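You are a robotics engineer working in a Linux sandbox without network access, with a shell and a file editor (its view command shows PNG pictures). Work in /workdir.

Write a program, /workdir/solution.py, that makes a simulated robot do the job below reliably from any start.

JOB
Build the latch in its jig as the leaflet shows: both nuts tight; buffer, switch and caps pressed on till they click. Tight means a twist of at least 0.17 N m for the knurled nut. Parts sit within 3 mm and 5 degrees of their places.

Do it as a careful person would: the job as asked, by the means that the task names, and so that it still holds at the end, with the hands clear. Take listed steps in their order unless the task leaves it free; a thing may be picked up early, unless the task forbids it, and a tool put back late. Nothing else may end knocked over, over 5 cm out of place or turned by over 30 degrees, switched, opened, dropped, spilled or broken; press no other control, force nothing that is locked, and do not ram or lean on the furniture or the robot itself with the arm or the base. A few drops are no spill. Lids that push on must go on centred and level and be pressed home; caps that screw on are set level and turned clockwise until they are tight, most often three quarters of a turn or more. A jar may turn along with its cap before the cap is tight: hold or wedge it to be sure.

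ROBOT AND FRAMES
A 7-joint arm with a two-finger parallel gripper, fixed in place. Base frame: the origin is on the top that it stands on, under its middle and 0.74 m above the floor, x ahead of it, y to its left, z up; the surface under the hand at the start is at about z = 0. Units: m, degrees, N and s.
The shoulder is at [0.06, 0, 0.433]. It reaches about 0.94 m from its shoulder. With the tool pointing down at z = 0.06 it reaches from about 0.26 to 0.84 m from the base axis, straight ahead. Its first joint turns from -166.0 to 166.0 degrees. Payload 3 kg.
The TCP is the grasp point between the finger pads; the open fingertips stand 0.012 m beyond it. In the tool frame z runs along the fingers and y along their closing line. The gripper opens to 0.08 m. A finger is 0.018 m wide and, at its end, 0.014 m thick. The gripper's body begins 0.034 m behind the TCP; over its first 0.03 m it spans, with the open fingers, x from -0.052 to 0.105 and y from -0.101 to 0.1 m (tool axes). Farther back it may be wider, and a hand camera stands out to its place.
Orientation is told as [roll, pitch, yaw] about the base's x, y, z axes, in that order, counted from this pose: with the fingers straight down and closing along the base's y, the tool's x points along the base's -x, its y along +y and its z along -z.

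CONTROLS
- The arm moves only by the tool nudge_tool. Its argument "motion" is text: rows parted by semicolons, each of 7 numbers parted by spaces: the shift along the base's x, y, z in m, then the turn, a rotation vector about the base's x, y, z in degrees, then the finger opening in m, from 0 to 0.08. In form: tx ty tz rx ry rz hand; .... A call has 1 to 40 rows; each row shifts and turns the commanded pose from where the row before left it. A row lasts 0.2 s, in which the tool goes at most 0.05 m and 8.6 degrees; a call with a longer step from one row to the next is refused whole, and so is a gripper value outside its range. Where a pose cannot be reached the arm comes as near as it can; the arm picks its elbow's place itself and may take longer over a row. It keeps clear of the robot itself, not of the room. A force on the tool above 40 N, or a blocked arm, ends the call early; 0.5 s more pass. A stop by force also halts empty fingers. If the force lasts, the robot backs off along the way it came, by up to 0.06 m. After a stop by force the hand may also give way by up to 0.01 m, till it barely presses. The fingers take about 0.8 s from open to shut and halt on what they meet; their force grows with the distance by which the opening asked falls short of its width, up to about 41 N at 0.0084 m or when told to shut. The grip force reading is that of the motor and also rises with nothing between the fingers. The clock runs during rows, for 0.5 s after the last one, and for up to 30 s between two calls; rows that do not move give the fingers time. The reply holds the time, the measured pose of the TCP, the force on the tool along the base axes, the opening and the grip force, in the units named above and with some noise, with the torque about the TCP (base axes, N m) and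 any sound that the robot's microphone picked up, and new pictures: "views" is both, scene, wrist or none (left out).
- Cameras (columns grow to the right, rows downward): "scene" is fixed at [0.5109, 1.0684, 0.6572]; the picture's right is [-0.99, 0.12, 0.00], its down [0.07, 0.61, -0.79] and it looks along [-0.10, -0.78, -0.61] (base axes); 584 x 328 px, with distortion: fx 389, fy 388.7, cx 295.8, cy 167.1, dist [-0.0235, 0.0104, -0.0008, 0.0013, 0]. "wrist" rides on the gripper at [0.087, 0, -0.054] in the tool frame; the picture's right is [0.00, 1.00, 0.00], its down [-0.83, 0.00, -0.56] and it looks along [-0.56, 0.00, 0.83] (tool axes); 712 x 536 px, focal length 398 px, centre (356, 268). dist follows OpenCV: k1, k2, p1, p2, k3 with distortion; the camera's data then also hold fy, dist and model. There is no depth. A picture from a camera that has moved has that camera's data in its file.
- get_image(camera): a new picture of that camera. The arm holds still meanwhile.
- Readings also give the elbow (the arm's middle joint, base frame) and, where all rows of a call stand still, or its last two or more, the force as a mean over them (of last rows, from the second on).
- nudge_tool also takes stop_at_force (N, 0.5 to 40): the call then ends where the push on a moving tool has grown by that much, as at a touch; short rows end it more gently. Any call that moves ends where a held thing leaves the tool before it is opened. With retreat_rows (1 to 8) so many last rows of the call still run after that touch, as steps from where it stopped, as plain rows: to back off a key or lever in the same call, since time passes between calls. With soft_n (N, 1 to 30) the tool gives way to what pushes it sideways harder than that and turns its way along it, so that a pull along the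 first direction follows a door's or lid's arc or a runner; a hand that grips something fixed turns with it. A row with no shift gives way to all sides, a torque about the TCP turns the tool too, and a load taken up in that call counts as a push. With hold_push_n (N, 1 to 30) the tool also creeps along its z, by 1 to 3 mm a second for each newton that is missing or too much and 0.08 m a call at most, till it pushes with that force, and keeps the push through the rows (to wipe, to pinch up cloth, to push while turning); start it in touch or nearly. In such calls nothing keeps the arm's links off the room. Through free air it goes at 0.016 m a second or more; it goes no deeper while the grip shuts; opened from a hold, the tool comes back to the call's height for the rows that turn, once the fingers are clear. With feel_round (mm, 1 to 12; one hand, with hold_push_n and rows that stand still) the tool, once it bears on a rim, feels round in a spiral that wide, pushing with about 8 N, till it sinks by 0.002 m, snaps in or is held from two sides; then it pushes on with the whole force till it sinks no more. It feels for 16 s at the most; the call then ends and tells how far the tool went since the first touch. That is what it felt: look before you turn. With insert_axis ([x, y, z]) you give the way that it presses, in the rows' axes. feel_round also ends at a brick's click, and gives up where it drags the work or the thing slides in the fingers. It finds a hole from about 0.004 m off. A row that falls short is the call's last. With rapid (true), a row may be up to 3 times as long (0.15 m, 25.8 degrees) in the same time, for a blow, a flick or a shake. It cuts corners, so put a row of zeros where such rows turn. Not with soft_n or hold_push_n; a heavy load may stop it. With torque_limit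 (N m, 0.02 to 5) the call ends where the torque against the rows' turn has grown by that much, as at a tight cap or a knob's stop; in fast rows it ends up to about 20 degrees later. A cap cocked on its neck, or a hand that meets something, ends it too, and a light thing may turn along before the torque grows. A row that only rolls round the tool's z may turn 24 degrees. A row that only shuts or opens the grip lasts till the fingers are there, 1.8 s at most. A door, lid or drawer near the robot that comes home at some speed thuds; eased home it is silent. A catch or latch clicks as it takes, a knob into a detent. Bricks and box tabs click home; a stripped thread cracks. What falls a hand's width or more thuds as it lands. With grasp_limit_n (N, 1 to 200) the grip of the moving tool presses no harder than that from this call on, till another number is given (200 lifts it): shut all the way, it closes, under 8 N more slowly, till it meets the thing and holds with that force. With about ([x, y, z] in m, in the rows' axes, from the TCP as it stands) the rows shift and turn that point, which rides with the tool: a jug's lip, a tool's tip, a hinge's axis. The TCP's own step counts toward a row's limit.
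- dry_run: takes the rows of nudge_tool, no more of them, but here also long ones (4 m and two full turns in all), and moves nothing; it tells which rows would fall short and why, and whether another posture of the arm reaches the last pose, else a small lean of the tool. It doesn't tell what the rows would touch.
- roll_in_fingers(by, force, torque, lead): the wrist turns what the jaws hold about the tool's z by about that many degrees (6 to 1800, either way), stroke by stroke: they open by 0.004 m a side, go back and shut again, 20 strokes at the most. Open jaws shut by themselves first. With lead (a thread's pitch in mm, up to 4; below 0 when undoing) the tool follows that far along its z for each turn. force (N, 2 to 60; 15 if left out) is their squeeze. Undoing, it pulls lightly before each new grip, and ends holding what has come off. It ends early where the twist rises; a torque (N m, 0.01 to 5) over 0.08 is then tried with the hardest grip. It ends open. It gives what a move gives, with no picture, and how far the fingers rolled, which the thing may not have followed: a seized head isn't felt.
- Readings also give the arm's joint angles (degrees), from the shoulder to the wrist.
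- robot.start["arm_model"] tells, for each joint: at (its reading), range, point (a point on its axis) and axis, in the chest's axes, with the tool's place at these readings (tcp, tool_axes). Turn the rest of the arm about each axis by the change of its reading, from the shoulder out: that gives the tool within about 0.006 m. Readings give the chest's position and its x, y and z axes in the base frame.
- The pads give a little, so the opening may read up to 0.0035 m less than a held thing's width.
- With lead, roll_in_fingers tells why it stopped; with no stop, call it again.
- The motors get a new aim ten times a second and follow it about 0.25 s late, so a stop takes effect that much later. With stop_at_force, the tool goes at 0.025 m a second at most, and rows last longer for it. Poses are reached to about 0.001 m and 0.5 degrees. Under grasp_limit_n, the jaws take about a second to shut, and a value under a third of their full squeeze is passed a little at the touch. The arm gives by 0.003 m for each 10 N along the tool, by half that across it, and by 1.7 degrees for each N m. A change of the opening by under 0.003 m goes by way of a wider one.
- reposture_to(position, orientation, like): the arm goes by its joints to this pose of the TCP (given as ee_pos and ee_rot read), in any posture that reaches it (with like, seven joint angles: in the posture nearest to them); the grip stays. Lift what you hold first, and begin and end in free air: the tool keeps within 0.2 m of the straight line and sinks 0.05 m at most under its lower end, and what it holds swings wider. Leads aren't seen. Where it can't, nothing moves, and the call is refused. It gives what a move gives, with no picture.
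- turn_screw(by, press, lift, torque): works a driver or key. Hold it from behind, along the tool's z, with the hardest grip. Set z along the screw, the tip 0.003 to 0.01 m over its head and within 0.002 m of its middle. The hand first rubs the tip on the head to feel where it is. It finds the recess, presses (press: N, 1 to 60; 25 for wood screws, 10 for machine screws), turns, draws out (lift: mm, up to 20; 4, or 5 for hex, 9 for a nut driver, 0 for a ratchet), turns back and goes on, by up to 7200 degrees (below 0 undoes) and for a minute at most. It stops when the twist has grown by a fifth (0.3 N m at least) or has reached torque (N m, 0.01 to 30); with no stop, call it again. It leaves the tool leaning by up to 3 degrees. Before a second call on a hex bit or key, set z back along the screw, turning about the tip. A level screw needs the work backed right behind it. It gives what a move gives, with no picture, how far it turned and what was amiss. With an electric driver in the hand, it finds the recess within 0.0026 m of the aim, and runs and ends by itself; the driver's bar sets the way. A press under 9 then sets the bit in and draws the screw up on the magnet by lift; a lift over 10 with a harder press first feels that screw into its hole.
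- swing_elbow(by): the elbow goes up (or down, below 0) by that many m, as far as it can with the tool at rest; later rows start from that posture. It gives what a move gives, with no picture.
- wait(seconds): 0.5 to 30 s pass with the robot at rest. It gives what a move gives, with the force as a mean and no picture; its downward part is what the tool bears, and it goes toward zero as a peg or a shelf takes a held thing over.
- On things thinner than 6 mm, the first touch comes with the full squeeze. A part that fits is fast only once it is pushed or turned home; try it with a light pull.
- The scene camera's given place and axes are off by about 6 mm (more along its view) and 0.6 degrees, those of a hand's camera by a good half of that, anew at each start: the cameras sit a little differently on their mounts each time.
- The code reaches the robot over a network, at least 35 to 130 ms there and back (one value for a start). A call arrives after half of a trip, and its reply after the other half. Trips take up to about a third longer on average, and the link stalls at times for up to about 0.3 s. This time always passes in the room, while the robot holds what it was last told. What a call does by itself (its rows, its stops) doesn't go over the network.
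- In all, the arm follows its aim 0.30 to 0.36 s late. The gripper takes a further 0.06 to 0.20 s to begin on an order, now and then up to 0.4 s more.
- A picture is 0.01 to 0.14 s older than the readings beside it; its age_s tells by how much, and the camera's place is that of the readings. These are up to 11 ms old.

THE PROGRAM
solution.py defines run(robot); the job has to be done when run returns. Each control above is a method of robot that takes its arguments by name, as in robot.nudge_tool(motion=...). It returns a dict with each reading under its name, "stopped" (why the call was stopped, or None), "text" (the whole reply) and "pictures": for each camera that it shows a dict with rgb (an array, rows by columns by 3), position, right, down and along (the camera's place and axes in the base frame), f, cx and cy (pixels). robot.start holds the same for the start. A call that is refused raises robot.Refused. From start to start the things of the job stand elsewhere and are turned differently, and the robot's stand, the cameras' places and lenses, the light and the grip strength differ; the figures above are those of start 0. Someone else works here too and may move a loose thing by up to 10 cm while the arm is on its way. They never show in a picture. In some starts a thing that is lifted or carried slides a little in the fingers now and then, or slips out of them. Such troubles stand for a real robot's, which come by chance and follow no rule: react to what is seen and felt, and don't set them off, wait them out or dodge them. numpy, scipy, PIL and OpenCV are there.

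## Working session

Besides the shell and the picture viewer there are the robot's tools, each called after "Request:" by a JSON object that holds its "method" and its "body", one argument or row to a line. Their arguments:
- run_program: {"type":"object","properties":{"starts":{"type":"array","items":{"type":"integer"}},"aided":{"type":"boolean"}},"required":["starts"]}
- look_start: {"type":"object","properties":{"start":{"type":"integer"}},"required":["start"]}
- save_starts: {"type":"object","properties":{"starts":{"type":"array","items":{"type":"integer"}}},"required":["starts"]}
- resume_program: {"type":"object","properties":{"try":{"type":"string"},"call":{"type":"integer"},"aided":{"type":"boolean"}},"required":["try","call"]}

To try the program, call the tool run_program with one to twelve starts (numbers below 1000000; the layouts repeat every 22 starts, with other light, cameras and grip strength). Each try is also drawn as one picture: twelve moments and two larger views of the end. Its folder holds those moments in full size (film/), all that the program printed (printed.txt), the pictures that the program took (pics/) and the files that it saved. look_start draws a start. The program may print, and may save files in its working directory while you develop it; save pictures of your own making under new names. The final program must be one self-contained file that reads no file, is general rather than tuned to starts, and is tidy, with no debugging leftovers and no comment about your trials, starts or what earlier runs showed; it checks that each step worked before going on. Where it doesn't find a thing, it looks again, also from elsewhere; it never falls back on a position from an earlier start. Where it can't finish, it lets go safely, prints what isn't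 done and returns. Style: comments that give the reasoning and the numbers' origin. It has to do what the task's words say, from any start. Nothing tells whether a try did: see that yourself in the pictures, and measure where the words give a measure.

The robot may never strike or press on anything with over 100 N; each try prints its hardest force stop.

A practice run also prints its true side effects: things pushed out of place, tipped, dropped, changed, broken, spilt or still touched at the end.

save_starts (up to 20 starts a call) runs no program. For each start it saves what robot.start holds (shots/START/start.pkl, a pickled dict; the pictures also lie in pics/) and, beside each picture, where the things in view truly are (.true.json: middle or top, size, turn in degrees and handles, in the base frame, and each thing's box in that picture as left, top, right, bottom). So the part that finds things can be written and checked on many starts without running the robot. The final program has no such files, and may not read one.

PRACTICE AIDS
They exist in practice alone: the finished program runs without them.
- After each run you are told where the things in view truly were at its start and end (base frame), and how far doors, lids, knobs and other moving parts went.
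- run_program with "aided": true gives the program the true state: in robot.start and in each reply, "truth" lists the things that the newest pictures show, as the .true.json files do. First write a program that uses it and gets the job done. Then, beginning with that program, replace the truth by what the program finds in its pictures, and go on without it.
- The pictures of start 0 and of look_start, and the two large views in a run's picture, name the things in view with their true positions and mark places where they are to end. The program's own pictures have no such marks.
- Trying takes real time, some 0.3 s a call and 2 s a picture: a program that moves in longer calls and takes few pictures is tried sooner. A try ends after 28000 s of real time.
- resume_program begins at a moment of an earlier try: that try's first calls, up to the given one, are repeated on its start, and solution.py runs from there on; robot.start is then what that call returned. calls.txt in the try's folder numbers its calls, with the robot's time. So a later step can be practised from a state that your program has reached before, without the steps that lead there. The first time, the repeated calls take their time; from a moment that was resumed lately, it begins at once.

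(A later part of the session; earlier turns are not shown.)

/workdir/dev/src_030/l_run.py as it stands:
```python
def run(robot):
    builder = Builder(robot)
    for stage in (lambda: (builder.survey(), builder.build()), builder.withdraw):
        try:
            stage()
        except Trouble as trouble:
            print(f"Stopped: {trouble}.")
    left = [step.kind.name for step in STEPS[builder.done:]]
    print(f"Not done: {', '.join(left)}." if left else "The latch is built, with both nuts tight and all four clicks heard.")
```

View /workdir/pics/u3.png

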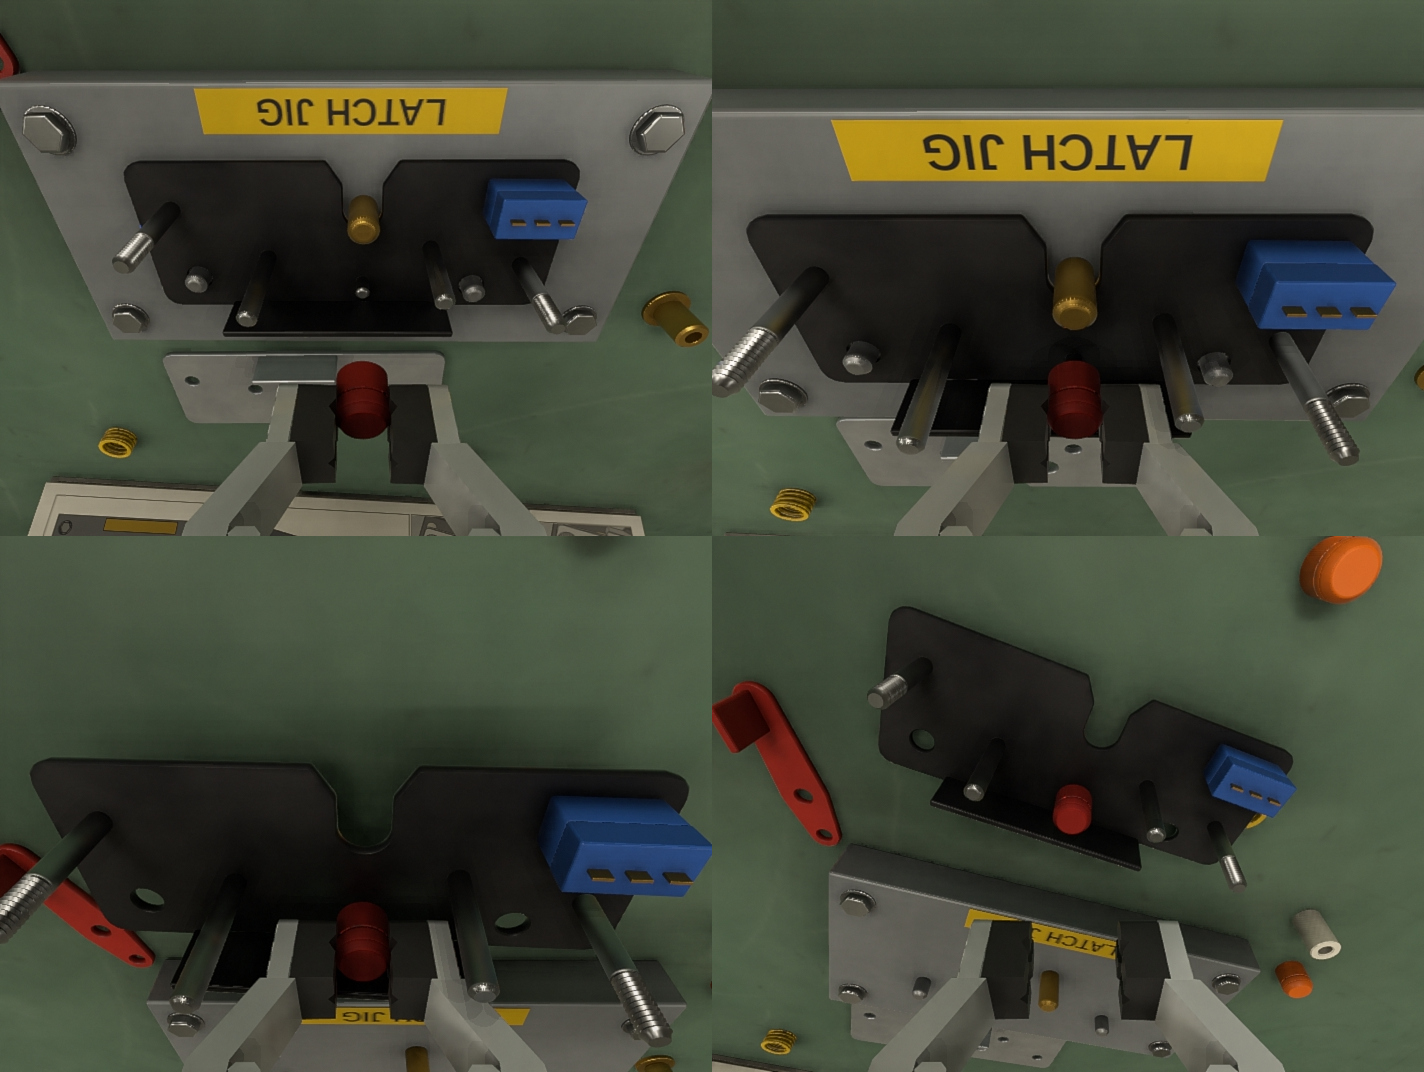

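```bash
cd /workdir && wc -l src/*.py && cat src/k_build.py
```

```text
    92 src/a_geom.py
   149 src/b_shape.py
   123 src/c_kit.py
    37 src/d_hand.py
   239 src/e_view.py
   155 src/f_find.py
   169 src/f_stray.py
   200 src/g_arm.py
   146 src/h_room.py
   204 src/i_look.py
   397 src/j_handle.py
   277 src/k_build.py
    17 src/l_run.py
  2205 total
# ---------------------------------------------------------------------------------------------
# Building the latch
# ---------------------------------------------------------------------------------------------

# Twists in N m. The job asks for 0.17, and the mean of three readings is good to about 0.012. With
# the weakest grip the pads slip on the knurl a little over TIGHT_ENOUGH.
TIGHT, TIGHT_ENOUGH = 0.27, 0.195
THREAD = 6.0        # a nut that is only set on its stud rests this far above its seat (by touch)


class Step:
    def __init__(self, kind, place, level, pin_top, press=False):
        self.kind, self.place, self.press = kind, place, press
        self.level = level                  # of the part's foot, over the jig's deck
        self.entry = pin_top - level        # how far above its seat it meets what it goes onto
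        self.wording = f"{'press on' if press else 'screw down' if kind is NUT else 'put in'} the {kind.name}"


# The leaflet's steps. The levels add up the parts below: plate 3, flange 2, claw 9, sleeve 20, cover 3, lever 3.
STEPS = [Step(BACK, (0, 0), 0, 9),
         Step(SWITCH, np.mean(SWITCH_PINS, 0), 3, 11, press=True), Step(BUFFER, BUFFER_PIN, 3, 11, press=True),
         Step(BUSH, PIVOTS[0], 3, 34.3), Step(BUSH, PIVOTS[1], 3, 37.3),
         Step(FORK, PIVOTS[0], 5, 22.5), Step(CATCH, PIVOTS[1], 5, 22.5),
         *[Step(SPRING, p, 14, 22.5) for p in PIVOTS], *[Step(SLEEVE, p, 3, 37.3) for p in STUDS],
         Step(COVER, (0, 0), 23, 37.3), *[Step(NUT, p, 26 + THREAD, 37.3) for p in STUDS],
         Step(RELEASE, PIVOTS[1], 26, 37.3),
         Step(CAP, PIVOTS[0], 26, 34.3, press=True), Step(CAP, PIVOTS[1], 29, 37.3, press=True)]


class Builder(Handler):
    def __init__(self, robot):
        super().__init__(robot)
        self.done = 0               # how many of the steps
        self.unfastened = []        # names of parts that seem to have come off their catches for good

    def goal_of(self, step):
        """Where a part is to be let go."""
        fitted = self.room.fitted
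        plate = fitted[0].at if fitted else shifted(self.room.jig, z=DECK)
        goal = plate @ pose(*step.place, step.level)
        if step.kind is RELEASE:
            pawl = next(thing for thing in fitted if thing.kind is CATCH)
            goal = pose(*goal[:3, 3], yaw_of(pawl.at))
        return goal

    def track_plate(self, view):
        """The back plate has 0.8 mm of play on its dowels and shifts as parts are pushed on."""
        if self.room.fitted:
            plate = self.room.fitted[0]
            screens = self.room.latch(but=plate) + [(self.held.kind.shape, view.tool @ self.held.at)]
            fit = Fit([view], BACK.shape, plate.at, (0.5, 0.5, 0, 0, 0, 0.5), reaches=(4, 3, 2, 2), screens=screens)
            log('  plate', (inv(self.room.jig) @ fit.at)[:2, 3], round(yaw_of(inv(self.room.jig) @ fit.at), 2), round(fit.support, 2), fit.count)
            if fit.support > 0.5 and fit.count > 60:
                move = fit.at @ inv(plate.at)
                for thing in self.room.fitted:
                    thing.at = move @ thing.at

    def height_over(self, goal):
        return (self.arm.tool @ self.held.at - goal)[2, 3]

    def seat(self, step):
        """Lowers the held part onto its pins. Returns its goal, as last measured."""
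        arm, grip, goal = self.arm, self.grasp.grip, self.goal_of(step)
        clear = self.room.clear_height() - goal[2, 3]
        for _, tool, early in self.deliveries(step.kind, self.held.at, grip, goal, self.room.cloud(), arm.tool)[:8]:
            if self.travel(shifted(tool, z=clear), then=[tool]):
                break
        else:
            raise Trouble(f"the {step.kind.name} cannot be brought to its place")
        turned, view = inv(goal) @ tool @ self.held.at, self.check_grip()
        if view is None:
            raise Trouble(f"the {step.kind.name} does not sit in the fingers as it should")
        self.track_plate(view)
        goal = self.goal_of(step)
        tool = goal @ turned @ inv(self.held.at)
        log('over', stance_of(tool), 'early', early, 'room', round(clearance(shifted(tool, z=early), grip.width, self.room.cloud()), 1), arm.reply['joint angles'])
        arm.clicked = False
        arm.lower(shifted(tool, z=step.entry + 4), 3, TOUCH)
        arm.lower(shifted(tool, z=early or -3), 1, TOUCH)
        log('seat', 'err', (arm.tool - tool)[:3, 3], turn_between(tool, arm.tool), arm.reply['force'], 'height', round(self.height_over(goal), 1))
        checkpoint(self, 'seat ' + step.kind.name)
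        allowed = 4 if step.press else early + 1.5
        if self.height_over(goal) > allowed:
            self.check_grip(self.room.latch())
        if self.height_over(goal) > allowed:
            if not arm.follow([arm.aim] * 3, hold_push_n=15 if step.press else 8, feel_round=3, insert_axis=[0, 0, -1]):
                arm.give_way()          # it felt round till its time was up, and the aim is still out on the spiral
            height = self.height_over(goal)
            log('felt', 'err (tool axes)', (inv(tool) @ arm.tool)[:3, 3], 'height', round(height, 1))
            if height > allowed + 2.5:
                self.doubt = goal[:3, 3]        # its twin may be there already
                raise Trouble(f"the {step.kind.name} did not go on")
            if early > max(height, 0):
                arm.rise(early - height, 2)     # back to where the fingers have room to open
                log('back up', round(self.height_over(goal), 1), arm.reply['force'])
            if step.kind.period and not step.press:
                # The hand is left to one side, and each millimetre of that turns the pawl by 3 degrees.
                arm.follow([shifted(tool, z=max(height, early))] * 3, stop_at_force=2 * TOUCH)
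                log('centred', (inv(tool) @ arm.tool)[:3, 3], arm.reply['force'])
        return goal

    def press(self):
        """Pushes ever harder until there is a click. Returns whether there was one."""
        arm = self.arm
        for force in (8, 12, 16, 22, 28):
            if arm.clicked:
                break
            arm.follow([arm.aim] * 6, hold_push_n=force)
            log('press', force, arm.tool[2, 3], arm.reply['force'], arm.clicked)
        # The arm gives by 0.3 mm a newton; it would jump forward by that much when the fingers open.
        # A light push is kept, as even half a millimetre of lift can pull the part off its catch.
        arm.rise(0.3 * arm.reply["force"][2] - 1)
        return arm.clicked

    def press_again(self, thing):
        """Presses on a fitted part with the shut fingertips. Returns whether it clicked."""
        arm, cloud = self.arm, self.room.cloud(but=thing)
        tools = [thing.at @ pose(x, y, thing.kind.shape.high[2] + FINGERTIP, yaw) @ DOWN
                 for x, y in itertools.product((0, -3, 3), repeat=2) for yaw in range(0, 360, 15)]
        tool = max(filter(within_reach, tools), key=lambda tool: clearance(tool, 0, cloud), default=None)
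        arm.clicked = False
        if tool is not None and clearance(tool, 0, cloud) > -0.5 and self.travel(shifted(tool, z=LIFT), 0, look=False):
            arm.lower(shifted(tool, z=-3), 1, TOUCH)
            self.press()
            arm.rise(LIFT)
        log('pressed again', thing.kind.name, arm.clicked)
        return arm.clicked

    def mend(self, _):
        """A pop means that a part has come off its catch; most likely the one nearest to the hand."""
        if self.arm.popped is not None:
            pressed = [thing for thing, step in zip(self.room.fitted, STEPS) if step.press]
            pressed.sort(key=lambda thing: np.linalg.norm(thing.middle - self.arm.popped))
            if pressed and not any(self.press_again(thing) for thing in pressed):
                self.unfastened.append(pressed[0].kind.name)
            self.arm.popped = None

    def put_in(self, step):
        """Puts the held part in its place. Returns it as it is then seen there, or None if it is not."""
        kind, latch = step.kind, self.room.latch
        goal = self.seat(step)
        if step.press and not self.press():
            raise Trouble(f"the {kind.name} did not click")
        at = self.arm.tool @ self.held.at
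        self.let_go(self.arm.width + 4, self.room.clear_height() - goal[2, 3] + 15, look=True)
        # The camera looks aslant, so a part that has stuck on its way down shows as one that is off its pin.
        view = self.look()
        at = Fit([view], kind.shape, pose(*at[:2, 3], goal[2, 3], yaw_of(at)), (1, 1, 0, 0, 0, 3 if kind.period else 0),
                 reaches=(4, 3, 2, 2), screens=latch()).at
        thing = Thing(kind, at, likeness([view, view], kind, at, latch()))
        log('placed', kind.name, (inv(goal) @ at)[:2, 3], round(yaw_of(inv(goal) @ at), 2), 'like', round(thing.score, 2), self.arm.reply['time'])
        if step.press or thing.score > BARELY_LIKE and thing.sits_at(goal):
            return thing
        self.doubt = thing.middle
        return None

    def fit(self, step):
        """Gets a part into its place, by way of as many handlings as it takes to stand it up and to get at it."""
        for _ in range(12):
            goal = self.goal_of(step)
            thing = self.locate(step.kind, goal)
            if thing.sits_at(goal) and not step.press:
                self.room.loose.remove(thing)
            else:
                thing = self.fetch(thing, goal) and self.put_in(step)
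            if thing:
                self.room.fitted.append(thing)
                checkpoint(self, step.kind.name)
                return
        raise Hopeless(f"the {step.kind.name} could not be put in its place")

    def free_spins(self, tool, opening):
        """The longest range through which the hand can turn at this pose."""
        place, cloud = stance_of(tool)[:3], self.room.cloud()
        tools = {spin: tool_at(np.r_[place, spin, 0, 0]) for spin in range(-90, 181, 10)}
        runs = itertools.groupby(tools, lambda spin: within_reach(tools[spin]) and clearance(tools[spin], opening, cloud) > 0)
        spins = max((list(run) for free, run in runs if free), key=len, default=[])
        if len(spins) < 6:
            raise Trouble("there is no room to turn the nut")
        return spins[0], spins[-1]

    def nut_height(self, goal, expected):
        """How far above its seat the nut between the open fingers stands."""
        view, heights = self.look(), np.arange(-2, THREAD + 3, 0.1)
        scores = view.edge_scores(NUT.shape, shifted(goal, z=expected), np.array([shifted(goal, z=z) for z in heights]))
        return heights[np.argmax(scores - 0.005 * np.abs(heights - expected))]

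    def tighten(self, room):
        """Turns on in small steps with the full grip, by at most `room` degrees. Returns the greatest
        twist, which comes and goes every 30 degrees once the pads ride over the knurl."""
        arm, twists, greatest = self.arm, [0.0, 0.0], 0.0
        arm.set_fingers(0)
        for _ in range(int(min(room, 90) / 2)):
            arm.roll(2)
            twists.append(arm.twist)
            greatest = max(greatest, np.mean(twists[-3:]))
            if greatest > TIGHT:
                break
        log('   twists', round(greatest, 3), arm.reply['grasp_force'], [int(round(100 * t)) for t in twists[2:]])
        return greatest

    def screw_down(self, step):
        """Runs the nut down in strokes with a light grip, whose pads slip before the thread can come
        to harm, measures its height after each, and tightens it once it has met the cover."""
        arm, grip, nut, goal = self.arm, NUT.grips[0], self.room.fitted[-1], shifted(self.goal_of(step), z=-THREAD)
        loose, light = grip.width + 4, grip.width - 4         # 4 mm short of the width is about half the full grip
        home, height = goal @ tool_on(grip, 0), (nut.at - goal)[2, 3]
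        low, high = self.free_spins(home, loose)
        if not self.travel(tool_at(np.r_[stance_of(shifted(home, z=25))[:3], high, 0, 0]), loose, look=False):
            raise Trouble("the nut cannot be reached")
        resists = False
        for _ in range(25):
            arm.lower(tool_at(np.r_[stance_of(shifted(home, z=height))[:3], stance_of(arm.aim)[3], 0, 0]), 3, TOUCH)
            arm.roll(stance_of(arm.aim)[3] - high, look=True)
            height = self.nut_height(goal, height)
            nut.at = shifted(goal, z=max(height, 0))
            log('stroke', 'height', round(height, 2), 'off', (arm.tool - home)[:3, 3], arm.reply['time'], arm.reply['joint angles'])
            checkpoint(self, 'stroke')
            arm.follow(line(arm.aim, shifted(arm.aim, z=home[2, 3] + max(height, 0) - arm.tool[2, 3]), 5))
            if resists and height < 0.8:
                if self.tighten(high - low) > TIGHT_ENOUGH:
                    self.let_go(loose, 25)
                    return
            else:
                arm.set_fingers(light)
                # The hand presses lightly until the thread has surely caught.
                arm.rise(-0.8 if height > THREAD - 1 else -0.3)
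                resists = bool(arm.roll(stance_of(arm.aim)[3] - low, 22 if height > 1.6 else 8, torque_limit=0.08)) or height < 0.1
                log('  turned', resists, round(stance_of(arm.tool)[3]), arm.reply['force'], arm.reply['wrist_torque'], round(arm.width, 1), arm.reply['grasp_force'])
            arm.set_fingers(loose)
        raise Trouble("the nut did not get tight")

    def recover(self, goal=None):
        """Gets the hand clear and empty after something has gone wrong."""
        arm, room = self.arm, self.room
        arm.set_fingers(arm.opening)        # gives them time to shut, if they have lost the part
        if self.held and arm.width < 0.5 * self.grasp.grip.width:
            self.held, self.doubt = None, arm.tool[:3, 3]
        if not self.held:
            arm.set_fingers(max(arm.opening, arm.width + 4))
        if room.jig is not None and room.over_jig(arm.tool[:3, 3]):
            arm.rise(max(0.0, room.clear_height() + 25 - arm.tool[2, 3]), 4)
        if self.held:
            self.set_aside(goal)

    def insist(self, action, step, attempts):
        for attempt in range(attempts):
            try:
                if attempt:
                    self.recover(self.goal_of(step))
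                return action(step)
            except SETBACKS as setback:
                log('TROUBLE', setback, self.arm.tool[:3, 3], self.arm.width, '' if isinstance(setback, Trouble) else 'CRASH ' + traceback.format_exc())
                checkpoint(self, 'trouble')
                if attempt == attempts - 1 or isinstance(setback, Hopeless):
                    raise

    def build(self):
        for step in STEPS[self.done:]:
            self.insist(self.fit, step, 8)
            if step.kind is NUT:
                self.insist(self.screw_down, step, 3)
            self.insist(self.mend, step, 2)
            self.done += 1

    def withdraw(self):
        """Leaves the hand empty and well above the work."""
        arm = self.arm
        try:
            self.recover()
        except Trouble:
            # With no better place for it, a part is set down on whatever is under it.
            if self.held:
                arm.lower(shifted(arm.aim, z=-apply(arm.tool, self.held.corners)[:, 2].min()), 1, TOUCH)
                self.let_go(arm.width + 4, LIFT)
        if arm.tool[2, 3] < 150:
            self.travel(shifted(arm.aim, z=150 - arm.aim[2, 3]), look=False)
```

```bash
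cd /workdir && cat src/g_arm.py src/l_run.py
```

```text
# ---------------------------------------------------------------------------------------------
# The arm
# ---------------------------------------------------------------------------------------------

SHOULDER = np.array([60.0, 0.0, 433.0])


class Trouble(Exception):
    """A step did not go as planned."""


class Hopeless(Trouble):
    """It is no use trying the step again."""


# A picture that shows nothing of what is expected in it may also end a fit with a numerical error.
SETBACKS = (Trouble, ValueError, IndexError, cv2.error)


def stance_of(tool):
    """A tool pose as the arm has it: reach and bearing from the shoulder, height, spin of the last
    joint, and the tilt about the radial and the tangential axis. A straight line between two
    stances goes round the base and never winds the last joint past its stops."""
    x, y = tool[:2, 3] - SHOULDER[:2]
    bearing = math.degrees(math.atan2(y, x))
    upright = pose(yaw=-bearing) @ tool @ DOWN
    spin = wrap(yaw_of(upright) - 45) + 45
    return np.array([math.hypot(x, y), bearing, tool[2, 3], spin, *turn_between(pose(yaw=spin), upright)[:2]])


def tool_at(stance):
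    reach, bearing, height, spin, *tilt = stance
    x, y, _ = SHOULDER + reach * heading(bearing)
    return pose(x, y, height, bearing) @ screw(turn=(*tilt, 0)) @ pose(yaw=spin) @ DOWN


def within_reach(tool):
    """Whether the arm gets there with its elbow up. The wrist's centre lies 207 mm behind the TCP
    and 88 mm towards the base; the last joint turns from -209 to 119 degrees; and near the base
    the sixth joint's stop makes the fingers point inward."""
    reach, bearing, _, spin, _, inward = stance_of(tool)
    across = unit(np.cross(tool[:3, 2], heading(bearing + 90)))
    wrist = tool[:3, 3] - 207 * tool[:3, 2] - 88 * across
    return 235 < np.linalg.norm(wrist - SHOULDER) < 714 and -106 < spin < 196 and inward > (260 - reach) / 5


def line(start, end, step=36.0, turn=7.5):
    """Poses from start (left out) to end, at most a row's length apart."""
    a, b = stance_of(start), stance_of(end)
    d = np.abs(b - a)
    length = np.linalg.norm([d[0], math.radians(d[1]) * max(a[0], b[0]), d[2]])
    angle = math.hypot(b[1] + b[3] - a[1] - a[3], math.hypot(d[4], d[5]) + math.radians(d[1]) * np.abs([a[4:], b[4:]]).max())
    n = max(1, math.ceil(max(length / step, angle / turn)))
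    return [tool_at(a + (b - a) * (i + 1) / n) for i in range(n)]


def nearest_on(path, tool):
    """The pose on a path, between its rows too, that is nearest to this one."""
    def gap(other):
        return np.square((other - tool) * (100, 100, 100, 1)).sum()

    i = min(range(len(path)), key=lambda i: gap(path[i]))
    return min([path[i]] + [p for other in path[max(i - 1, 0):i + 2] for p in line(path[i], other, 0.5, 0.25)], key=gap)


class Arm:
    """Moves the robot in absolute poses. Rows add to the pose last commanded, not to the one
    reached, so that pose (aim) is kept track of here. The arm comes to rest on whole millimetres;
    aims are rounded likewise, since one halfway between would send it to either side."""

    def __init__(self, robot):
        self.robot, self.reply = robot, robot.start
        self.aim, self.opening = self.tool, WIDEST
        self.clicked = False        # set when the microphone hears something snap home
        self.popped = None          # where the hand was when it heard something come off its catch
        # The camera's place on the hand as the robot gives it, and what has to be added to that.
        self.given_mount = inv(self.tool) @ camera_pose(robot.start["pictures"]["wrist"])
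        self.mount_error = np.eye(4)

    @property
    def tool(self):
        T = np.eye(4)
        T[:3, :3] = Rotation.from_euler("xyz", self.reply["ee_rot"], degrees=True).as_matrix()
        return pose(*np.array(self.reply["ee_pos"]) * 1000 - ORIGIN) @ T @ DOWN

    @property
    def width(self):
        return self.reply["grip_width"] * 1000

    @property
    def twist(self):
        """The torque against a clockwise turn of the hand."""
        return self.reply["wrist_torque"][2]

    def motion(self, path):
        rows = []
        for before, after in zip([self.aim] + path, path):
            numbers = [*(after - before)[:3, 3] / 1000, *turn_between(before, after), self.opening / 1000]
            rows.append(" ".join(f"{n:.6f}" for n in numbers))
        return "; ".join(rows)

    def call(self, control, **arguments):
        """Returns why the robot stopped early, or None."""
        try:
            self.reply = getattr(self.robot, control)(**arguments)
        except self.robot.Refused as refusal:
            raise Trouble(f"the robot refused a move: {refusal}") from refusal
        heard = " ".join(row for row in self.reply["text"].splitlines() if row.startswith("heard"))
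        self.clicked |= "snap" in heard or "click" in heard
        if "pop" in heard:
            self.popped = self.tool[:3, 3]
        log_call(self, control, heard)
        return self.reply["stopped"]

    def follow(self, path, opening=None, look=False, **options):
        """Runs through these poses. Returns why the arm stopped early, or None."""
        self.opening = self.opening if opening is None else float(np.clip(opening, 0, WIDEST))
        # Two still rows let the arm, which lags by a third of a second, come to rest for the picture.
        path = [shifted(tool, *(np.rint(tool[:2, 3]) - tool[:2, 3])) for tool in path + [path[-1]] * (2 if look else 0)]
        for i in range(0, len(path), 40):
            part, views = path[i:i + 40], "wrist" if look and i + 40 >= len(path) else "none"
            stopped = self.call("nudge_tool", motion=self.motion(part), views=views, **options)
            if stopped:
                # The commanded pose now is the measured one, or lies on the rows' line next to it.
                self.aim = self.tool if "measured" in stopped else nearest_on([self.aim] + part, self.tool)
                break
            self.aim = part[-1]
        self.aim = shifted(self.aim, *np.rint((self.tool - self.aim)[:3, 3]))
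        if np.linalg.norm(turn_between(self.aim, self.tool)) > 1.5:
            log('   resync', turn_between(self.aim, self.tool))
            self.aim[:3, :3] = self.tool[:3, :3]
        if stopped and "left the tool" in stopped:
            raise Trouble("a part slipped out of the fingers")
        return stopped

    def set_fingers(self, opening, look=False):
        return self.follow([self.aim], opening, look)

    def roll(self, by, step=22.0, **options):
        """Turns the hand about its own axis, clockwise from above."""
        turns = np.linspace(0, by, math.ceil(abs(by) / step) + 1)[1:]
        return self.follow([self.aim @ pose(yaw=turn) for turn in turns] or [self.aim], **options)

    def rise(self, by, step=10.0, look=False):
        return self.follow(line(self.aim, shifted(self.aim, z=by), step), look=look)

    def lower(self, goal, step, force, back=(0, 0, 1)):
        """Lines up with a pose, in the direction `back` from it, and goes straight to it, unless it
        meets this force first. The stop comes a third of a second late, so each millimetre of step
        adds about 5 N to the touch."""
        goal = shifted(goal, *(self.aim - self.tool)[:3, 3])
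        over = shifted(goal, *np.multiply(back, (self.aim - goal)[:3, 3] @ back - 1))
        return self.follow(line(self.aim, over, step, 2) + line(over, goal, step), stop_at_force=force)

    def give_way(self):
        """Moves the aim until little pushes the hand sideways; a millimetre takes off 2 to 4 N."""
        for _ in range(8):
            push = np.array(self.reply["force"][:2])
            if np.abs(push).max() < 2.5:
                break
            self.follow([shifted(self.aim, *np.rint(push / 4))] * 3)
            log('   gave way', push, self.reply['force'])

    def raise_elbow(self):
        """Over many moves the elbow drifts to one side, where it would come near the room."""
        _, forward, aside, *_ = self.reply["joint angles"]
        if abs(aside) > 35 and forward > 15:
            self.call("swing_elbow", by=0.3)
            self.aim = shifted(self.aim, *np.rint((self.tool - self.aim)[:3, 3]))

    def reposture(self, tool, **options):
        """Goes to a pose by the joints, if the robot finds a way there. Returns whether it did."""
        log('reposture', self.reply['joint angles'], stance_of(self.tool))
        try:
            self.call("reposture_to", position=((tool[:3, 3] + ORIGIN) / 1000).tolist(),
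                      orientation=Rotation.from_matrix((tool @ DOWN)[:3, :3]).as_euler("xyz", degrees=True).tolist(), **options)
        except Trouble:
            return False
        self.aim = self.tool
        log('unwound', self.reply['joint angles'], stance_of(self.tool))
        return True

    def unwind(self, tool):
        """Goes to a pose in the posture in which the whole arm lies in one upright plane."""
        _, bearing, _, spin, *_ = stance_of(tool)
        return self.reposture(tool, like=[bearing, 0, 0, 130, 0, 50, -spin])

    def can_follow(self, path):
        path = path[::-math.ceil(len(path) / 40)][::-1]
        try:
            return "fall short" not in self.robot.dry_run(motion=self.motion(path))["text"]
        except self.robot.Refused:
            return False

    def view(self):
        picture = (self.reply.get("pictures") or {}).get("wrist")
        if picture is None:
            picture = self.robot.get_image(camera="wrist")["pictures"]["wrist"]
        given = camera_pose(picture)
        return View(picture, given @ self.mount_error, given @ inv(self.given_mount), self.width)
# ---------------------------------------------------------------------------------------------
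# The job
# ---------------------------------------------------------------------------------------------

def run(robot):
    builder = Builder(robot)
    try:
        builder.survey()
        builder.build()
    except SETBACKS as setback:
        print(f"Stopped: {setback}.")
    try:
        builder.withdraw()
    except SETBACKS as setback:
        print(f"The hand could not be taken clear: {setback}.")
    undone = [step.wording for step in STEPS[builder.done:]] + [f"press the {name} home again" for name in builder.unfastened]
    print(f"Not done: {'; '.join(undone)}." if undone else "The latch is built: both nuts are tight and all four clicks were heard.")
```

```bash
cd /workdir && cat src/j_handle.py
```

```text
# ---------------------------------------------------------------------------------------------
# Picking up and putting down
# ---------------------------------------------------------------------------------------------

TOUCH = 4.0         # newtons: well above the force reading's noise of about 0.5 N
# Tilts about the closing line. Beyond them the camera, or the box opposite it, would touch the bench.
TILTS = (0, -12, 12, -22, 22, -28, 30, 38, 46, 52, 58)
TOPPLED = 35.0      # a part that leans more than this cannot be taken from its own "above"


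class Grasp:
    """A way to take a part: the grip, the tool's pose and the angle by which the closing line is askew."""

    def __init__(self, grip, tool, skew=0.0):
        self.grip, self.tool, self.skew = grip, tool, skew
        self.opening = WIDEST
        self.direct = False         # whether the part can go into the latch held like this

    def cramp(self, cloud):
        """Chooses the opening. Returns a cost that grows as the hand's room shrinks, infinite if there is none."""
        passed = [self.tool @ pose(z=-12), shifted(self.tool, z=LIFT / 2), shifted(self.tool, z=LIFT)]
        for play in (8, 4):
            self.opening = self.grip.width + play + 0.4 * abs(self.skew)
            room = clearance(self.tool, self.opening, cloud)
            if (room > 0 and all(clearance(tool, self.opening, cloud) > 0 for tool in passed)
                    and (self.skew or clearance(self.tool, self.grip.width + 3, cloud) > 0)):
                return -1.5 * min(room, 2) - play / 2
        return math.inf


def tool_on(grip, angle, tilt=0.0):
    """The tool's pose, in a part's frame, with its closing line at this angle and tilted about it."""
    c, s = math.cos(math.radians(tilt)), abs(math.sin(math.radians(tilt)))
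    # At a steep tilt only the pads' lower corner is left to take the part. It goes a millimetre past the
    # grip's place, so that the squeeze pushes the part into the pads rather than out of them.
    return (pose(*grip.place[:2], grip.tip + FINGERTIP * c + 9 * s, angle - 90)
            @ pose(grip.aside + max(FINGERTIP * s - 9 * c - 1, 0)) @ screw(turn=(0, tilt, 0)) @ DOWN)


def grasps_from_above(thing, grip, straight=False):
    """(cost, grasp) for a part that is about upright."""
    # The pads turn a thin wall into line as they close, or else hold it by its ends.
    skews = (0,) if straight or grip.width > 20 else (0, -12, 12, -24, 24)
    angles = ([(a, 0) for a in range(0, 360, 10)] if grip.angle is None else
              [(grip.angle + flip + skew, skew) for flip in (0, 180) for skew in skews])
    for (angle, skew), tilt in itertools.product(angles, (0,) if straight else TILTS):
        # Taking it a little higher up may get the camera over the robot's stand.
        for higher in (0, 2.5) if tilt > 45 else (0,):
            yield abs(tilt) / 10 + abs(skew) / 5 + higher, Grasp(grip, thing.at @ pose(z=higher) @ tool_on(grip, angle, tilt), skew)


def grasps_from_aside(thing, grip):
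    """(cost, grasp) for a toppled part. With the closing line about level, tilting the hand about it
    one way to pick and the other way to put down turns the part by up to 74 degrees."""
    kind, level = thing.kind, math.degrees(math.atan2(-thing.at[2, 0], thing.at[2, 1]))
    for angle in level + np.arange(0, 360, 15) if grip.angle is None else (grip.angle, grip.angle + 180):
        across = thing.at[:3, :3] @ heading(angle)
        slope = math.degrees(math.asin(np.clip(across[2], -1, 1)))
        for tilt, share in itertools.product(TILTS if abs(slope) < 32 else (), (0.5, 0.7)):
            waist = apply(thing.at, grip.place + (0, 0, share * kind.shape.high[2]))
            tool = (pose(*waist, math.degrees(math.atan2(across[1], across[0])) - 90)
                    @ screw(turn=(slope, 0, 0)) @ screw(turn=(0, tilt, 0)) @ DOWN)
            # The nearer the waist comes to the pads' corner, the more room the hand has, and the worse it holds.
            for x, z in itertools.product((0, -4, 4), (3, 6, 9)):
                grasp = Grasp(grip, tool @ pose(-x, 0, -z))
                if apply(grasp.tool, [(-9, 0, FINGERTIP), (9, 0, FINGERTIP)])[:, 2].min() > 1:
                    lean = lean_of(set_down(kind, inv(grasp.tool) @ thing.at, grip.width))
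                    lean = min(lean, 180 - lean) if kind.reversible else lean
                    yield lean / 4 + abs(slope) / 6 + abs(x) / 4 + z / 3, grasp


def grasps_anyhow(thing):
    """(cost, grasp) for pinching a part between any two spots that face each other, merely to get it
    out of a tight place."""
    shape, points = thing.kind.shape, apply(thing.at, thing.kind.shape.points)
    for yaw, tilt in itertools.product(range(0, 360, 10), TILTS):
        frame = pose(*thing.middle, yaw) @ screw(turn=(0, tilt, 0)) @ DOWN
        local = apply(inv(frame), points)
        for x, depth in itertools.product(np.linspace(-0.7, 0.7, 7) * shape.size, (4, 6.5, 9, 12, 15)):
            tip = local[:, 2].min() + depth
            inset = np.minimum(9 - np.abs(local[:, 0] - x), tip - local[:, 2])        # from the pads' edges
            if not (inset > 2).any():
                continue
            padded, core = local[inset > 0], local[inset > 2]
            width = np.ptp(padded[:, 1])
            a, b = (core[side * core[:, 1] > (side * core[:, 1]).max() - 0.3].mean(0) for side in (1, -1))
            # A part that gets wider towards the pads' edges, or is pinched askew, would be squeezed out.
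            askew, middle = np.linalg.norm((a - b)[::2]) / max(width, 1), (a + b) / 2
            if 2 < width < WIDEST - 10 and a[1] - b[1] > width - 1.2 and askew < 0.4:
                place = apply(inv(thing.at) @ frame, middle)
                grasp = Grasp(Grip(*place[:2], None, width, place[2]), frame @ pose(x, middle[1], tip - FINGERTIP))
                yield abs(tilt) / 10 + 8 * askew + np.linalg.norm(middle[::2]) / 4 + abs(x) / 4 + 12 / depth, grasp


def set_down(kind, in_hand, opening):
    """The pose, on the bench at the origin, in which the hand can leave a part most nearly upright."""
    tool, turns = inv(in_hand), np.arange(-180, 180, 2)[:, None]
    closing, fingers = tool[:3, 1], tool[:3, 2]
    # Directions in the part that could point up: about its own axis, or with the closing line level.
    ups = np.vstack([Rotation.from_rotvec(turns * axis, degrees=True).apply(up)
                     for axis, up in ((unit(closing * (1, 1, 0)), (0, 0, 1)), (closing, -fingers))])
    corners = apply(tool, corners_of(hand_boxes(opening)).reshape(-1, 3)) @ ups.T
    feet = (kind.shape.hull @ ups.T).min(0)
    # The pads' corners come first. If they reach below the part, it is let fall that last bit.
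    gaps = np.maximum(np.maximum(feet + 0.5 - corners[:16].min(0), feet + 4 - corners[16:].min(0)), 0)
    leans = np.degrees(np.arccos(np.clip(np.abs(ups[:, 2]) if kind.reversible else ups[:, 2], -1, 1)))
    # Left leaning by 45 to 110 degrees, it ends up on its side in any case.
    costs = np.where(leans < 45, leans, np.maximum(leans - 50, 60)) + 3 * ups @ fingers + 200 * (gaps > 0) + 10 * gaps
    i = np.argmin(costs + 1000 * ((ups @ fingers > -0.5) | (np.abs(ups @ closing) > 0.2)))
    at = shifted(turn_onto(ups[i], (0, 0, 1)), z=gaps[i] - feet[i])
    return shifted(at, *-apply(at, kind.shape.middle)[:2])


def effort(a, b):
    """A measure of how far the hand has to turn between two poses, with a dislike of the wrist's stops."""
    a, b = stance_of(a), stance_of(b)
    return abs(a[3] - b[3]) / 60 + max(0.0, abs(b[3] - 45) - 120) / 15


class Handler(Scout):
    def __init__(self, robot):
        super().__init__(robot)
        self.grasp = None       # how the held part was taken
        self.doubt = None       # where a part fell, or was not found as expected
        self.misses = []        # tool poses at which the fingers met something or shut on nothing

    def deliveries(self, kind, in_hand, grip, goal, cloud, start):
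        """(cost, tool pose with the part seated, height at which to let go) for each way to hold a
        part at its goal, the best first."""
        options = []
        square = 0 if kind.period else yaw_of(DOWN @ in_hand)       # counts a round part's turns from the latch's axes
        for turn in np.arange(0, 360, kind.period or 5):
            tool = goal @ pose(yaw=turn + square) @ inv(in_hand)
            if within_reach(tool) and within_reach(shifted(tool, z=60)):
                for early in np.unique(np.linspace(0, grip.early, 5)):
                    room = clearance(shifted(tool, z=early), grip.width + 3, cloud)
                    if room > -0.5:
                        # A finger that swings against a neighbour turns it or levers it off its catch.
                        spare = clearance(shifted(tool, z=early), grip.width + SWING, cloud)
                        ease = 3 * min(room, 1.5) + 0.5 * min(room, 3) + 2 * min(spare, 1.5)
                        options.append((effort(start, tool) - ease + 0.4 * early, tool, early))
                        if min(room, spare) > 1.5:
                            break
        return sorted(options, key=lambda option: option[0])

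    def ranked(self, options, cloud):
        """Those of the (cost, grasp) for which the hand has room, the best first."""
        options = [(cost + effort(self.arm.tool, grasp.tool)
                    + 10 * sum(np.abs((grasp.tool - miss) * (20, 20, 20, 1)).max() < 5 for miss in self.misses), grasp)
                   for cost, grasp in options if within_reach(grasp.tool)]
        options.sort(key=lambda option: option[0])
        # Room for the fingers takes long to work out, so it is done a batch at a time.
        for i in range(0, len(options), 80):
            batch = [(cost + grasp.cramp(cloud), grasp) for cost, grasp in options[i:i + 80]]
            yield from (grasp for cost, grasp in sorted(batch, key=lambda option: option[0]) if cost < math.inf)

    def direct_grasps(self, thing, goal, cloud):
        """(cost, grasp) for the grasps from straight above with which a part can go into the latch."""
        for grip in thing.kind.grips:
            onward = None
            for cost, grasp in grasps_from_above(thing, grip, straight=True):
                if within_reach(grasp.tool):
                    if thing.kind.period or onward is None:
                        onward = self.deliveries(thing.kind, inv(grasp.tool) @ thing.at, grip, goal, cloud, grasp.tool)
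                    if onward:
                        grasp.direct = True
                        yield cost + onward[0][0], grasp

    def grasps(self, thing, goal, only_direct=False):
        """Ways to pick a thing up, the best first. After the direct ones come those that serve to
        move it to a better spot or to stand it up, and last those that merely get it out."""
        kind, cloud, lean = thing.kind, self.room.cloud(close_to=thing), lean_of(thing.at)
        nearby = cloud[np.linalg.norm(cloud[:, :3] - thing.middle, axis=1) < 330]
        if lean < 8:
            yield from self.ranked(self.direct_grasps(thing, goal, cloud), nearby)
        if not only_direct:
            yield from self.ranked(((cost + rank, grasp) for rank, grip in enumerate(kind.grips + kind.spare_grips)
                                    for cost, grasp in (grasps_from_above if lean < TOPPLED else grasps_from_aside)(thing, grip)), nearby)
            yield from self.ranked(grasps_anyhow(thing), nearby)

    def examine(self, kind, place, others, goal):
        """Looks round a place for a part that is none of the `others`, and that may have fallen over."""
        room = self.room
        self.straighten()
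        views = self.look_round(np.r_[place[:2], 10 + DECK * room.over_jig(place)])
        for view in views:
            room.hide_surroundings(view)
        thing = find_stray(views, kind, place, room.latch(), others, goal) if views else None
        for view in views:
            self.note(view)
        log('examined', kind.name, place.round(), len(views), thing and (thing.middle, round(lean_of(thing.at)), round(thing.score, 2), thing.stands))
        return thing

    def places_to_search(self, kind, near, others):
        """Where it was lost, where something like it has been seen, all over the bench, and on the latch."""
        room = self.room
        if near is not None:
            yield near
        yield from [thing.middle for thing in room.loose
                    if thing.kind is kind and not any(thing.overlaps(other) for other in others)]
        for view in self.sweep(near=near):
            yield from odd_patches(self.note(view), kind, others)
        yield from apply(room.jig, [(-50, 0, DECK), (50, 0, DECK)])

    def search(self, kind, near, goal):
        """Adds a missing part to the loose things, if it can be found. One view cannot tell a fallen
        part from a standing one, so each likely place is looked at from several sides."""
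        others, tried, found = [thing for thing in self.room.loose if thing.certain], [], []
        for place in self.places_to_search(kind, near, others):
            if len(tried) < 12 and all(np.linalg.norm((place - other)[:2]) > 30 for other in tried):
                tried.append(place)
                thing = self.examine(kind, place, others, goal)
                if thing and (thing.score > LIKE or thing.sits_at(goal)):
                    self.room.add(thing, others)
                    return thing
                found += [thing] * bool(thing)
        thing = max(found, key=lambda thing: thing.score, default=None)
        if thing:
            self.room.add(thing, others)
        return thing

    def locate(self, kind, goal):
        """A loose thing of this kind. One that has fallen, or gone from its place, is searched for first."""
        room, near, self.doubt = self.room, self.doubt, None
        wanted = 1 if near is None else kind.count - sum(thing.kind is kind for thing in room.fitted)
        found = self.search(kind, near, goal) if len(self.known(kind)) < wanted else None
        things = [found] if found else self.known(kind) or [thing for thing in room.loose if thing.kind is kind]
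        if not things:
            raise Hopeless(f"no {kind.name} was found")
        return max(things, key=lambda thing: thing.score)

    def see_again(self, thing):
        """Measures a thing's place anew, unless the robot's stand hides it. If it is no longer there,
        forgets it and returns False."""
        room, kind, view = self.room, thing.kind, self.look()
        if behind_boxes(apply(thing.at, kind.shape.skin), view.eye, STAND[None]).mean() > 0.4:
            return True
        if thing.stands:
            self.note(view)
            again = [other for other in room.loose if other.kind is kind and other.overlaps(thing)]
            room.loose = [other for other in room.loose if other not in again]
            fresh = settle(view, kind, again[0].at, least_in_sight=0.2) if again else Thing(kind, thing.at, 0.0)
            # Of the turns in which it looks the same, the one nearest to the former is kept.
            turn = yaw_of(inv(thing.at) @ fresh.at)
            at, score = fresh.at @ pose(yaw=(wrap(turn, kind.period) if kind.period else 0) - turn), fresh.score
        else:
            room.loose.remove(thing)
            fit = Fit([view], kind.shape, thing.at, (1.5, 1.5, 0.2, 1, 1, 4), reaches=(5, 3, 2, 2), screens=room.latch())
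            at, score = fit.at, fit.support + 0.1
        log('  seen', kind.name, apply(at, kind.shape.middle) - thing.middle, turn_between(thing.at, at), round(score, 2))
        if score > 0.55:
            thing.at, thing.score, thing.detail = at, score, 2.0
            room.loose.append(thing)
        return score > 0.55

    def approach(self, thing, goal):
        """Brings the open fingers just before a thing, by way of a look from farther off. Returns
        the grasp, or None if the thing is no longer where it was."""
        for close in (False, True):
            for grasp in itertools.islice(self.grasps(thing, goal), 25):
                tips = apply(grasp.tool, [(x, 0, FINGERTIP) for x in (-9, 9)])[:, 2].min()
                back = max((thing.corners[:, 2].max() + 8 - tips) / -grasp.tool[2, 2], 12)
                stop = grasp.tool @ pose(z=-back if close else -65)
                if self.travel(stop, grasp.opening, then=line(stop, grasp.tool)):
                    break
            else:
                raise Trouble(f"the {thing.kind.name} cannot be reached")
            log('approach', thing.kind.name, close, grasp.direct, stance_of(grasp.tool), grasp.grip.width, grasp.opening, self.arm.reply['joint angles'])
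            before = Thing(thing.kind, thing.at)
            if not self.see_again(thing):
                return None
        grasp.tool = thing.at @ inv(before.at) @ grasp.tool
        return grasp if thing.matches(before) else None

    def check_grip(self, screens=()):
        """Measures how the part sits in the fingers now. Returns the view, or None if the part is not
        made out. A shift along the line of sight hardly shows, so a plain slide down the pads is the
        preferred explanation."""
        held, shape = self.held, self.held.kind.shape
        if self.arm.width < 0.5 * self.grasp.grip.width:
            raise Trouble(f"the {held.kind.name} slipped out of the fingers")
        view = self.look()
        step = min(1.0, math.degrees(0.5 / shape.radius))
        turns = np.arange(-round(15 / step), round(15 / step) + 1) * step
        slips = np.array(list(itertools.product(np.arange(-1.5, 1.6, 0.5), np.arange(-4, 10, 0.25), turns)))
        moves = np.tile(np.eye(4), (len(slips), 1, 1))
        moves[:, :3, :3] = Rotation.from_euler("y", slips[:, 2:], degrees=True).as_matrix()
        moves[:, ::2, 3] = slips[:, :2]
        poses = view.tool @ moves @ held.at
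        best = np.argmax(view.edge_scores(shape, view.tool @ held.at, poses, screens) - np.abs(slips) @ (0.04, 0.002, 0.005))
        fit = Fit([view], shape, poses[best], (0.015 * shape.radius, 0.5, 1, 0.7, 0.7, 2 if held.kind.period else 0),
                  frame=view.tool, reaches=(2.5, 2, 1.5), screens=screens)
        log('  grip', round(self.arm.width, 1), slips[best], 'moved', (inv(view.tool) @ fit.at @ inv(held.at))[:3, 3], turn_between(held.at, inv(view.tool) @ fit.at), round(fit.support, 2))
        if fit.support < 0.4:
            return None
        held.at = inv(view.tool) @ fit.at
        return view

    def pick(self, thing, grasp):
        """Grips a thing and lifts it, unless the fingers meet something on their way or shut on nothing."""
        arm, room, grip, start = self.arm, self.room, grasp.grip, self.arm.aim
        room.loose.remove(thing)
        blocked = arm.lower(grasp.tool, 3, TOUCH, back=-grasp.tool[:3, 2])
        log('  at grasp', (arm.tool - grasp.tool)[:3, 3], blocked)
        # The arm may end up to 3 mm from its aim, which is too much where the pads have only a corner to take.
        if not blocked and np.abs(arm.tool - grasp.tool)[:3, 3].max() > 1.5:
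            blocked = arm.follow([grasp.tool] * 3, stop_at_force=TOUCH)
            log('  corrected', (arm.tool - grasp.tool)[:3, 3], blocked)
        if not blocked:
            arm.set_fingers(0, look=True)
            if arm.width > 0.6 * grip.width:
                # While it still rests where it was, one picture tells just how the pads have taken it.
                view, place = self.look(), apply(thing.at, grip.place + (0, 0, grip.tip))
                centred = place - view.tool[:3, 1] * apply(inv(view.tool), place)[1] * (1, 1, 0)
                starts = [pose(*centred, share * grasp.skew) @ pose(*-place) @ thing.at for share in (1, 0.5, 0)]
                slack = (2, 2, 0, 0, 0, 4 if thing.kind.period else 0) if thing.stands else (2, 2, 0.5, 2, 2, 6)
                fit = max((Fit([view], thing.kind.shape, at, slack, reaches=reaches, screens=room.latch())
                           for at in starts for reaches in ((3, 2, 2), (8, 6, 4, 3, 2, 2))), key=lambda fit: fit.support)
                self.held, self.grasp = Thing(thing.kind, inv(view.tool) @ (fit.at if fit.support > 0.4 else starts[0])), grasp
                log('shut', round(arm.width, 1), grip.width, arm.reply['grasp_force'], arm.reply['force'], 'middle', self.held.middle, 'moved', apply(fit.at, grip.place) - apply(thing.at, grip.place), turn_between(thing.at, fit.at), round(fit.support, 2))
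                stopped = arm.rise(room.lift_for(thing))
                if stopped:
                    raise Trouble(f"the {thing.kind.name} was not lifted: {stopped}")
                return
            arm.set_fingers(grasp.opening)
        log('MISSED', thing.kind.name, (arm.tool - grasp.tool)[:3, 3], arm.width)
        self.misses.append(grasp.tool)
        arm.follow(line(arm.aim, start, 10))

    def fetch(self, thing, goal):
        """Picks a thing up. Returns whether it can go to its goal the way it is held; if not, it has
        been put down in a better place, or else was not where it seemed to be."""
        self.straighten()
        grasp = self.approach(thing, goal)
        if grasp:
            self.pick(thing, grasp)
        if not self.held:
            self.doubt = thing.middle
            return False
        # The back plate seldom finds room on the full bench, but the empty jig has room for any grasp.
        if grasp.direct or thing.kind is BACK and self.deliveries(BACK, self.held.at, grasp.grip, goal, self.room.cloud(), grasp.tool):
            return True
        self.set_aside(goal)
        return False

    def free_places(self, kind, rest):
        """Poses like `rest` on the bench with room all round the part, the handiest first."""
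        room, arm = self.room, self.arm
        cloud = room.cloud()
        taken = cKDTree(cloud[cloud[:, 2] < 150, :2])
        spots = apply(room.jig, patch((-350, -250, 0), (700, 0, 0), (0, 330, 0), 20))
        reach = np.linalg.norm(spots[:, :2] - SHOULDER[:2], axis=1)
        spots, reach = (values[(reach > 320) & (reach < 700)] for values in (spots, reach))
        cost = np.linalg.norm(spots - arm.tool[:3, 3], axis=1) + 2 * np.abs(reach - 480)
        outline = apply(rest, kind.shape.skin[::math.ceil(len(kind.shape.skin) / 150)])
        now, options = yaw_of(arm.tool @ inv(rest @ inv(self.held.at))), []
        for turn in range(-180, 180, 30):
            gaps = taken.query(spots[:, None, :2] + apply(pose(yaw=now + turn), outline)[:, :2])[0].min(1)
            options += [(cost[i] - 8 * min(gaps[i], 50) + abs(turn) / 2, pose(*spots[i], now + turn) @ rest)
                        for i in np.flatnonzero((gaps > 12) & ~room.over_jig(spots))]
        return [at for _, at in sorted(options, key=lambda option: option[0])]

    def set_aside(self, goal=None):
        """Stands the held part on a free spot of the bench, as upright as the hand can; given its goal,
        so that it can be taken there from straight above."""
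        arm, held, cloud, opening = self.arm, self.held, self.room.cloud(), self.grasp.opening
        rest = set_down(held.kind, held.at, opening)
        upright = lean_of(rest) < 1
        places = self.free_places(held.kind, rest)
        for choosy, at in itertools.chain(zip(itertools.repeat(upright and goal is not None), places[:300:3]),
                                          zip(itertools.repeat(False), places[::3])):
            thing, tool = Thing(held.kind, at, detail=2.0), at @ inv(held.at)
            if (within_reach(tool) and clearance(tool, opening, cloud) > -1
                    and (not choosy or next(self.grasps(thing, goal, only_direct=True), None))
                    and self.travel(shifted(tool, z=LIFT), then=[tool])):
                break
        else:
            raise Trouble(f"there is no room to put the {held.kind.name} down")
        sure = self.check_grip() and upright
        tool = (at if sure else tool @ held.at) @ inv(held.at)
        tool = shifted(tool, z=-apply(tool, held.corners)[:, 2].min())
        if not arm.lower(shifted(tool, z=4), 3, TOUCH):
            arm.lower(shifted(tool, z=-8), 1, TOUCH)
        log('aside', held.kind.name, 'lean', round(lean_of(rest)), stance_of(tool), (arm.tool - tool)[:3, 3], arm.reply['force'])
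        if arm.width > 30:
            arm.set_fingers(arm.width - 2)      # let go from the full squeeze, a wide part may jolt the hand
        self.let_go(opening, thing.corners[:, 2].max() + 15)
        if sure:
            self.room.loose.append(thing)
        else:
            self.doubt = thing.middle

    def let_go(self, opening, rise, look=False):
        self.held = None
        self.arm.set_fingers(opening)
        self.arm.rise(4, 2)
        self.arm.rise(rise, look=look)
```

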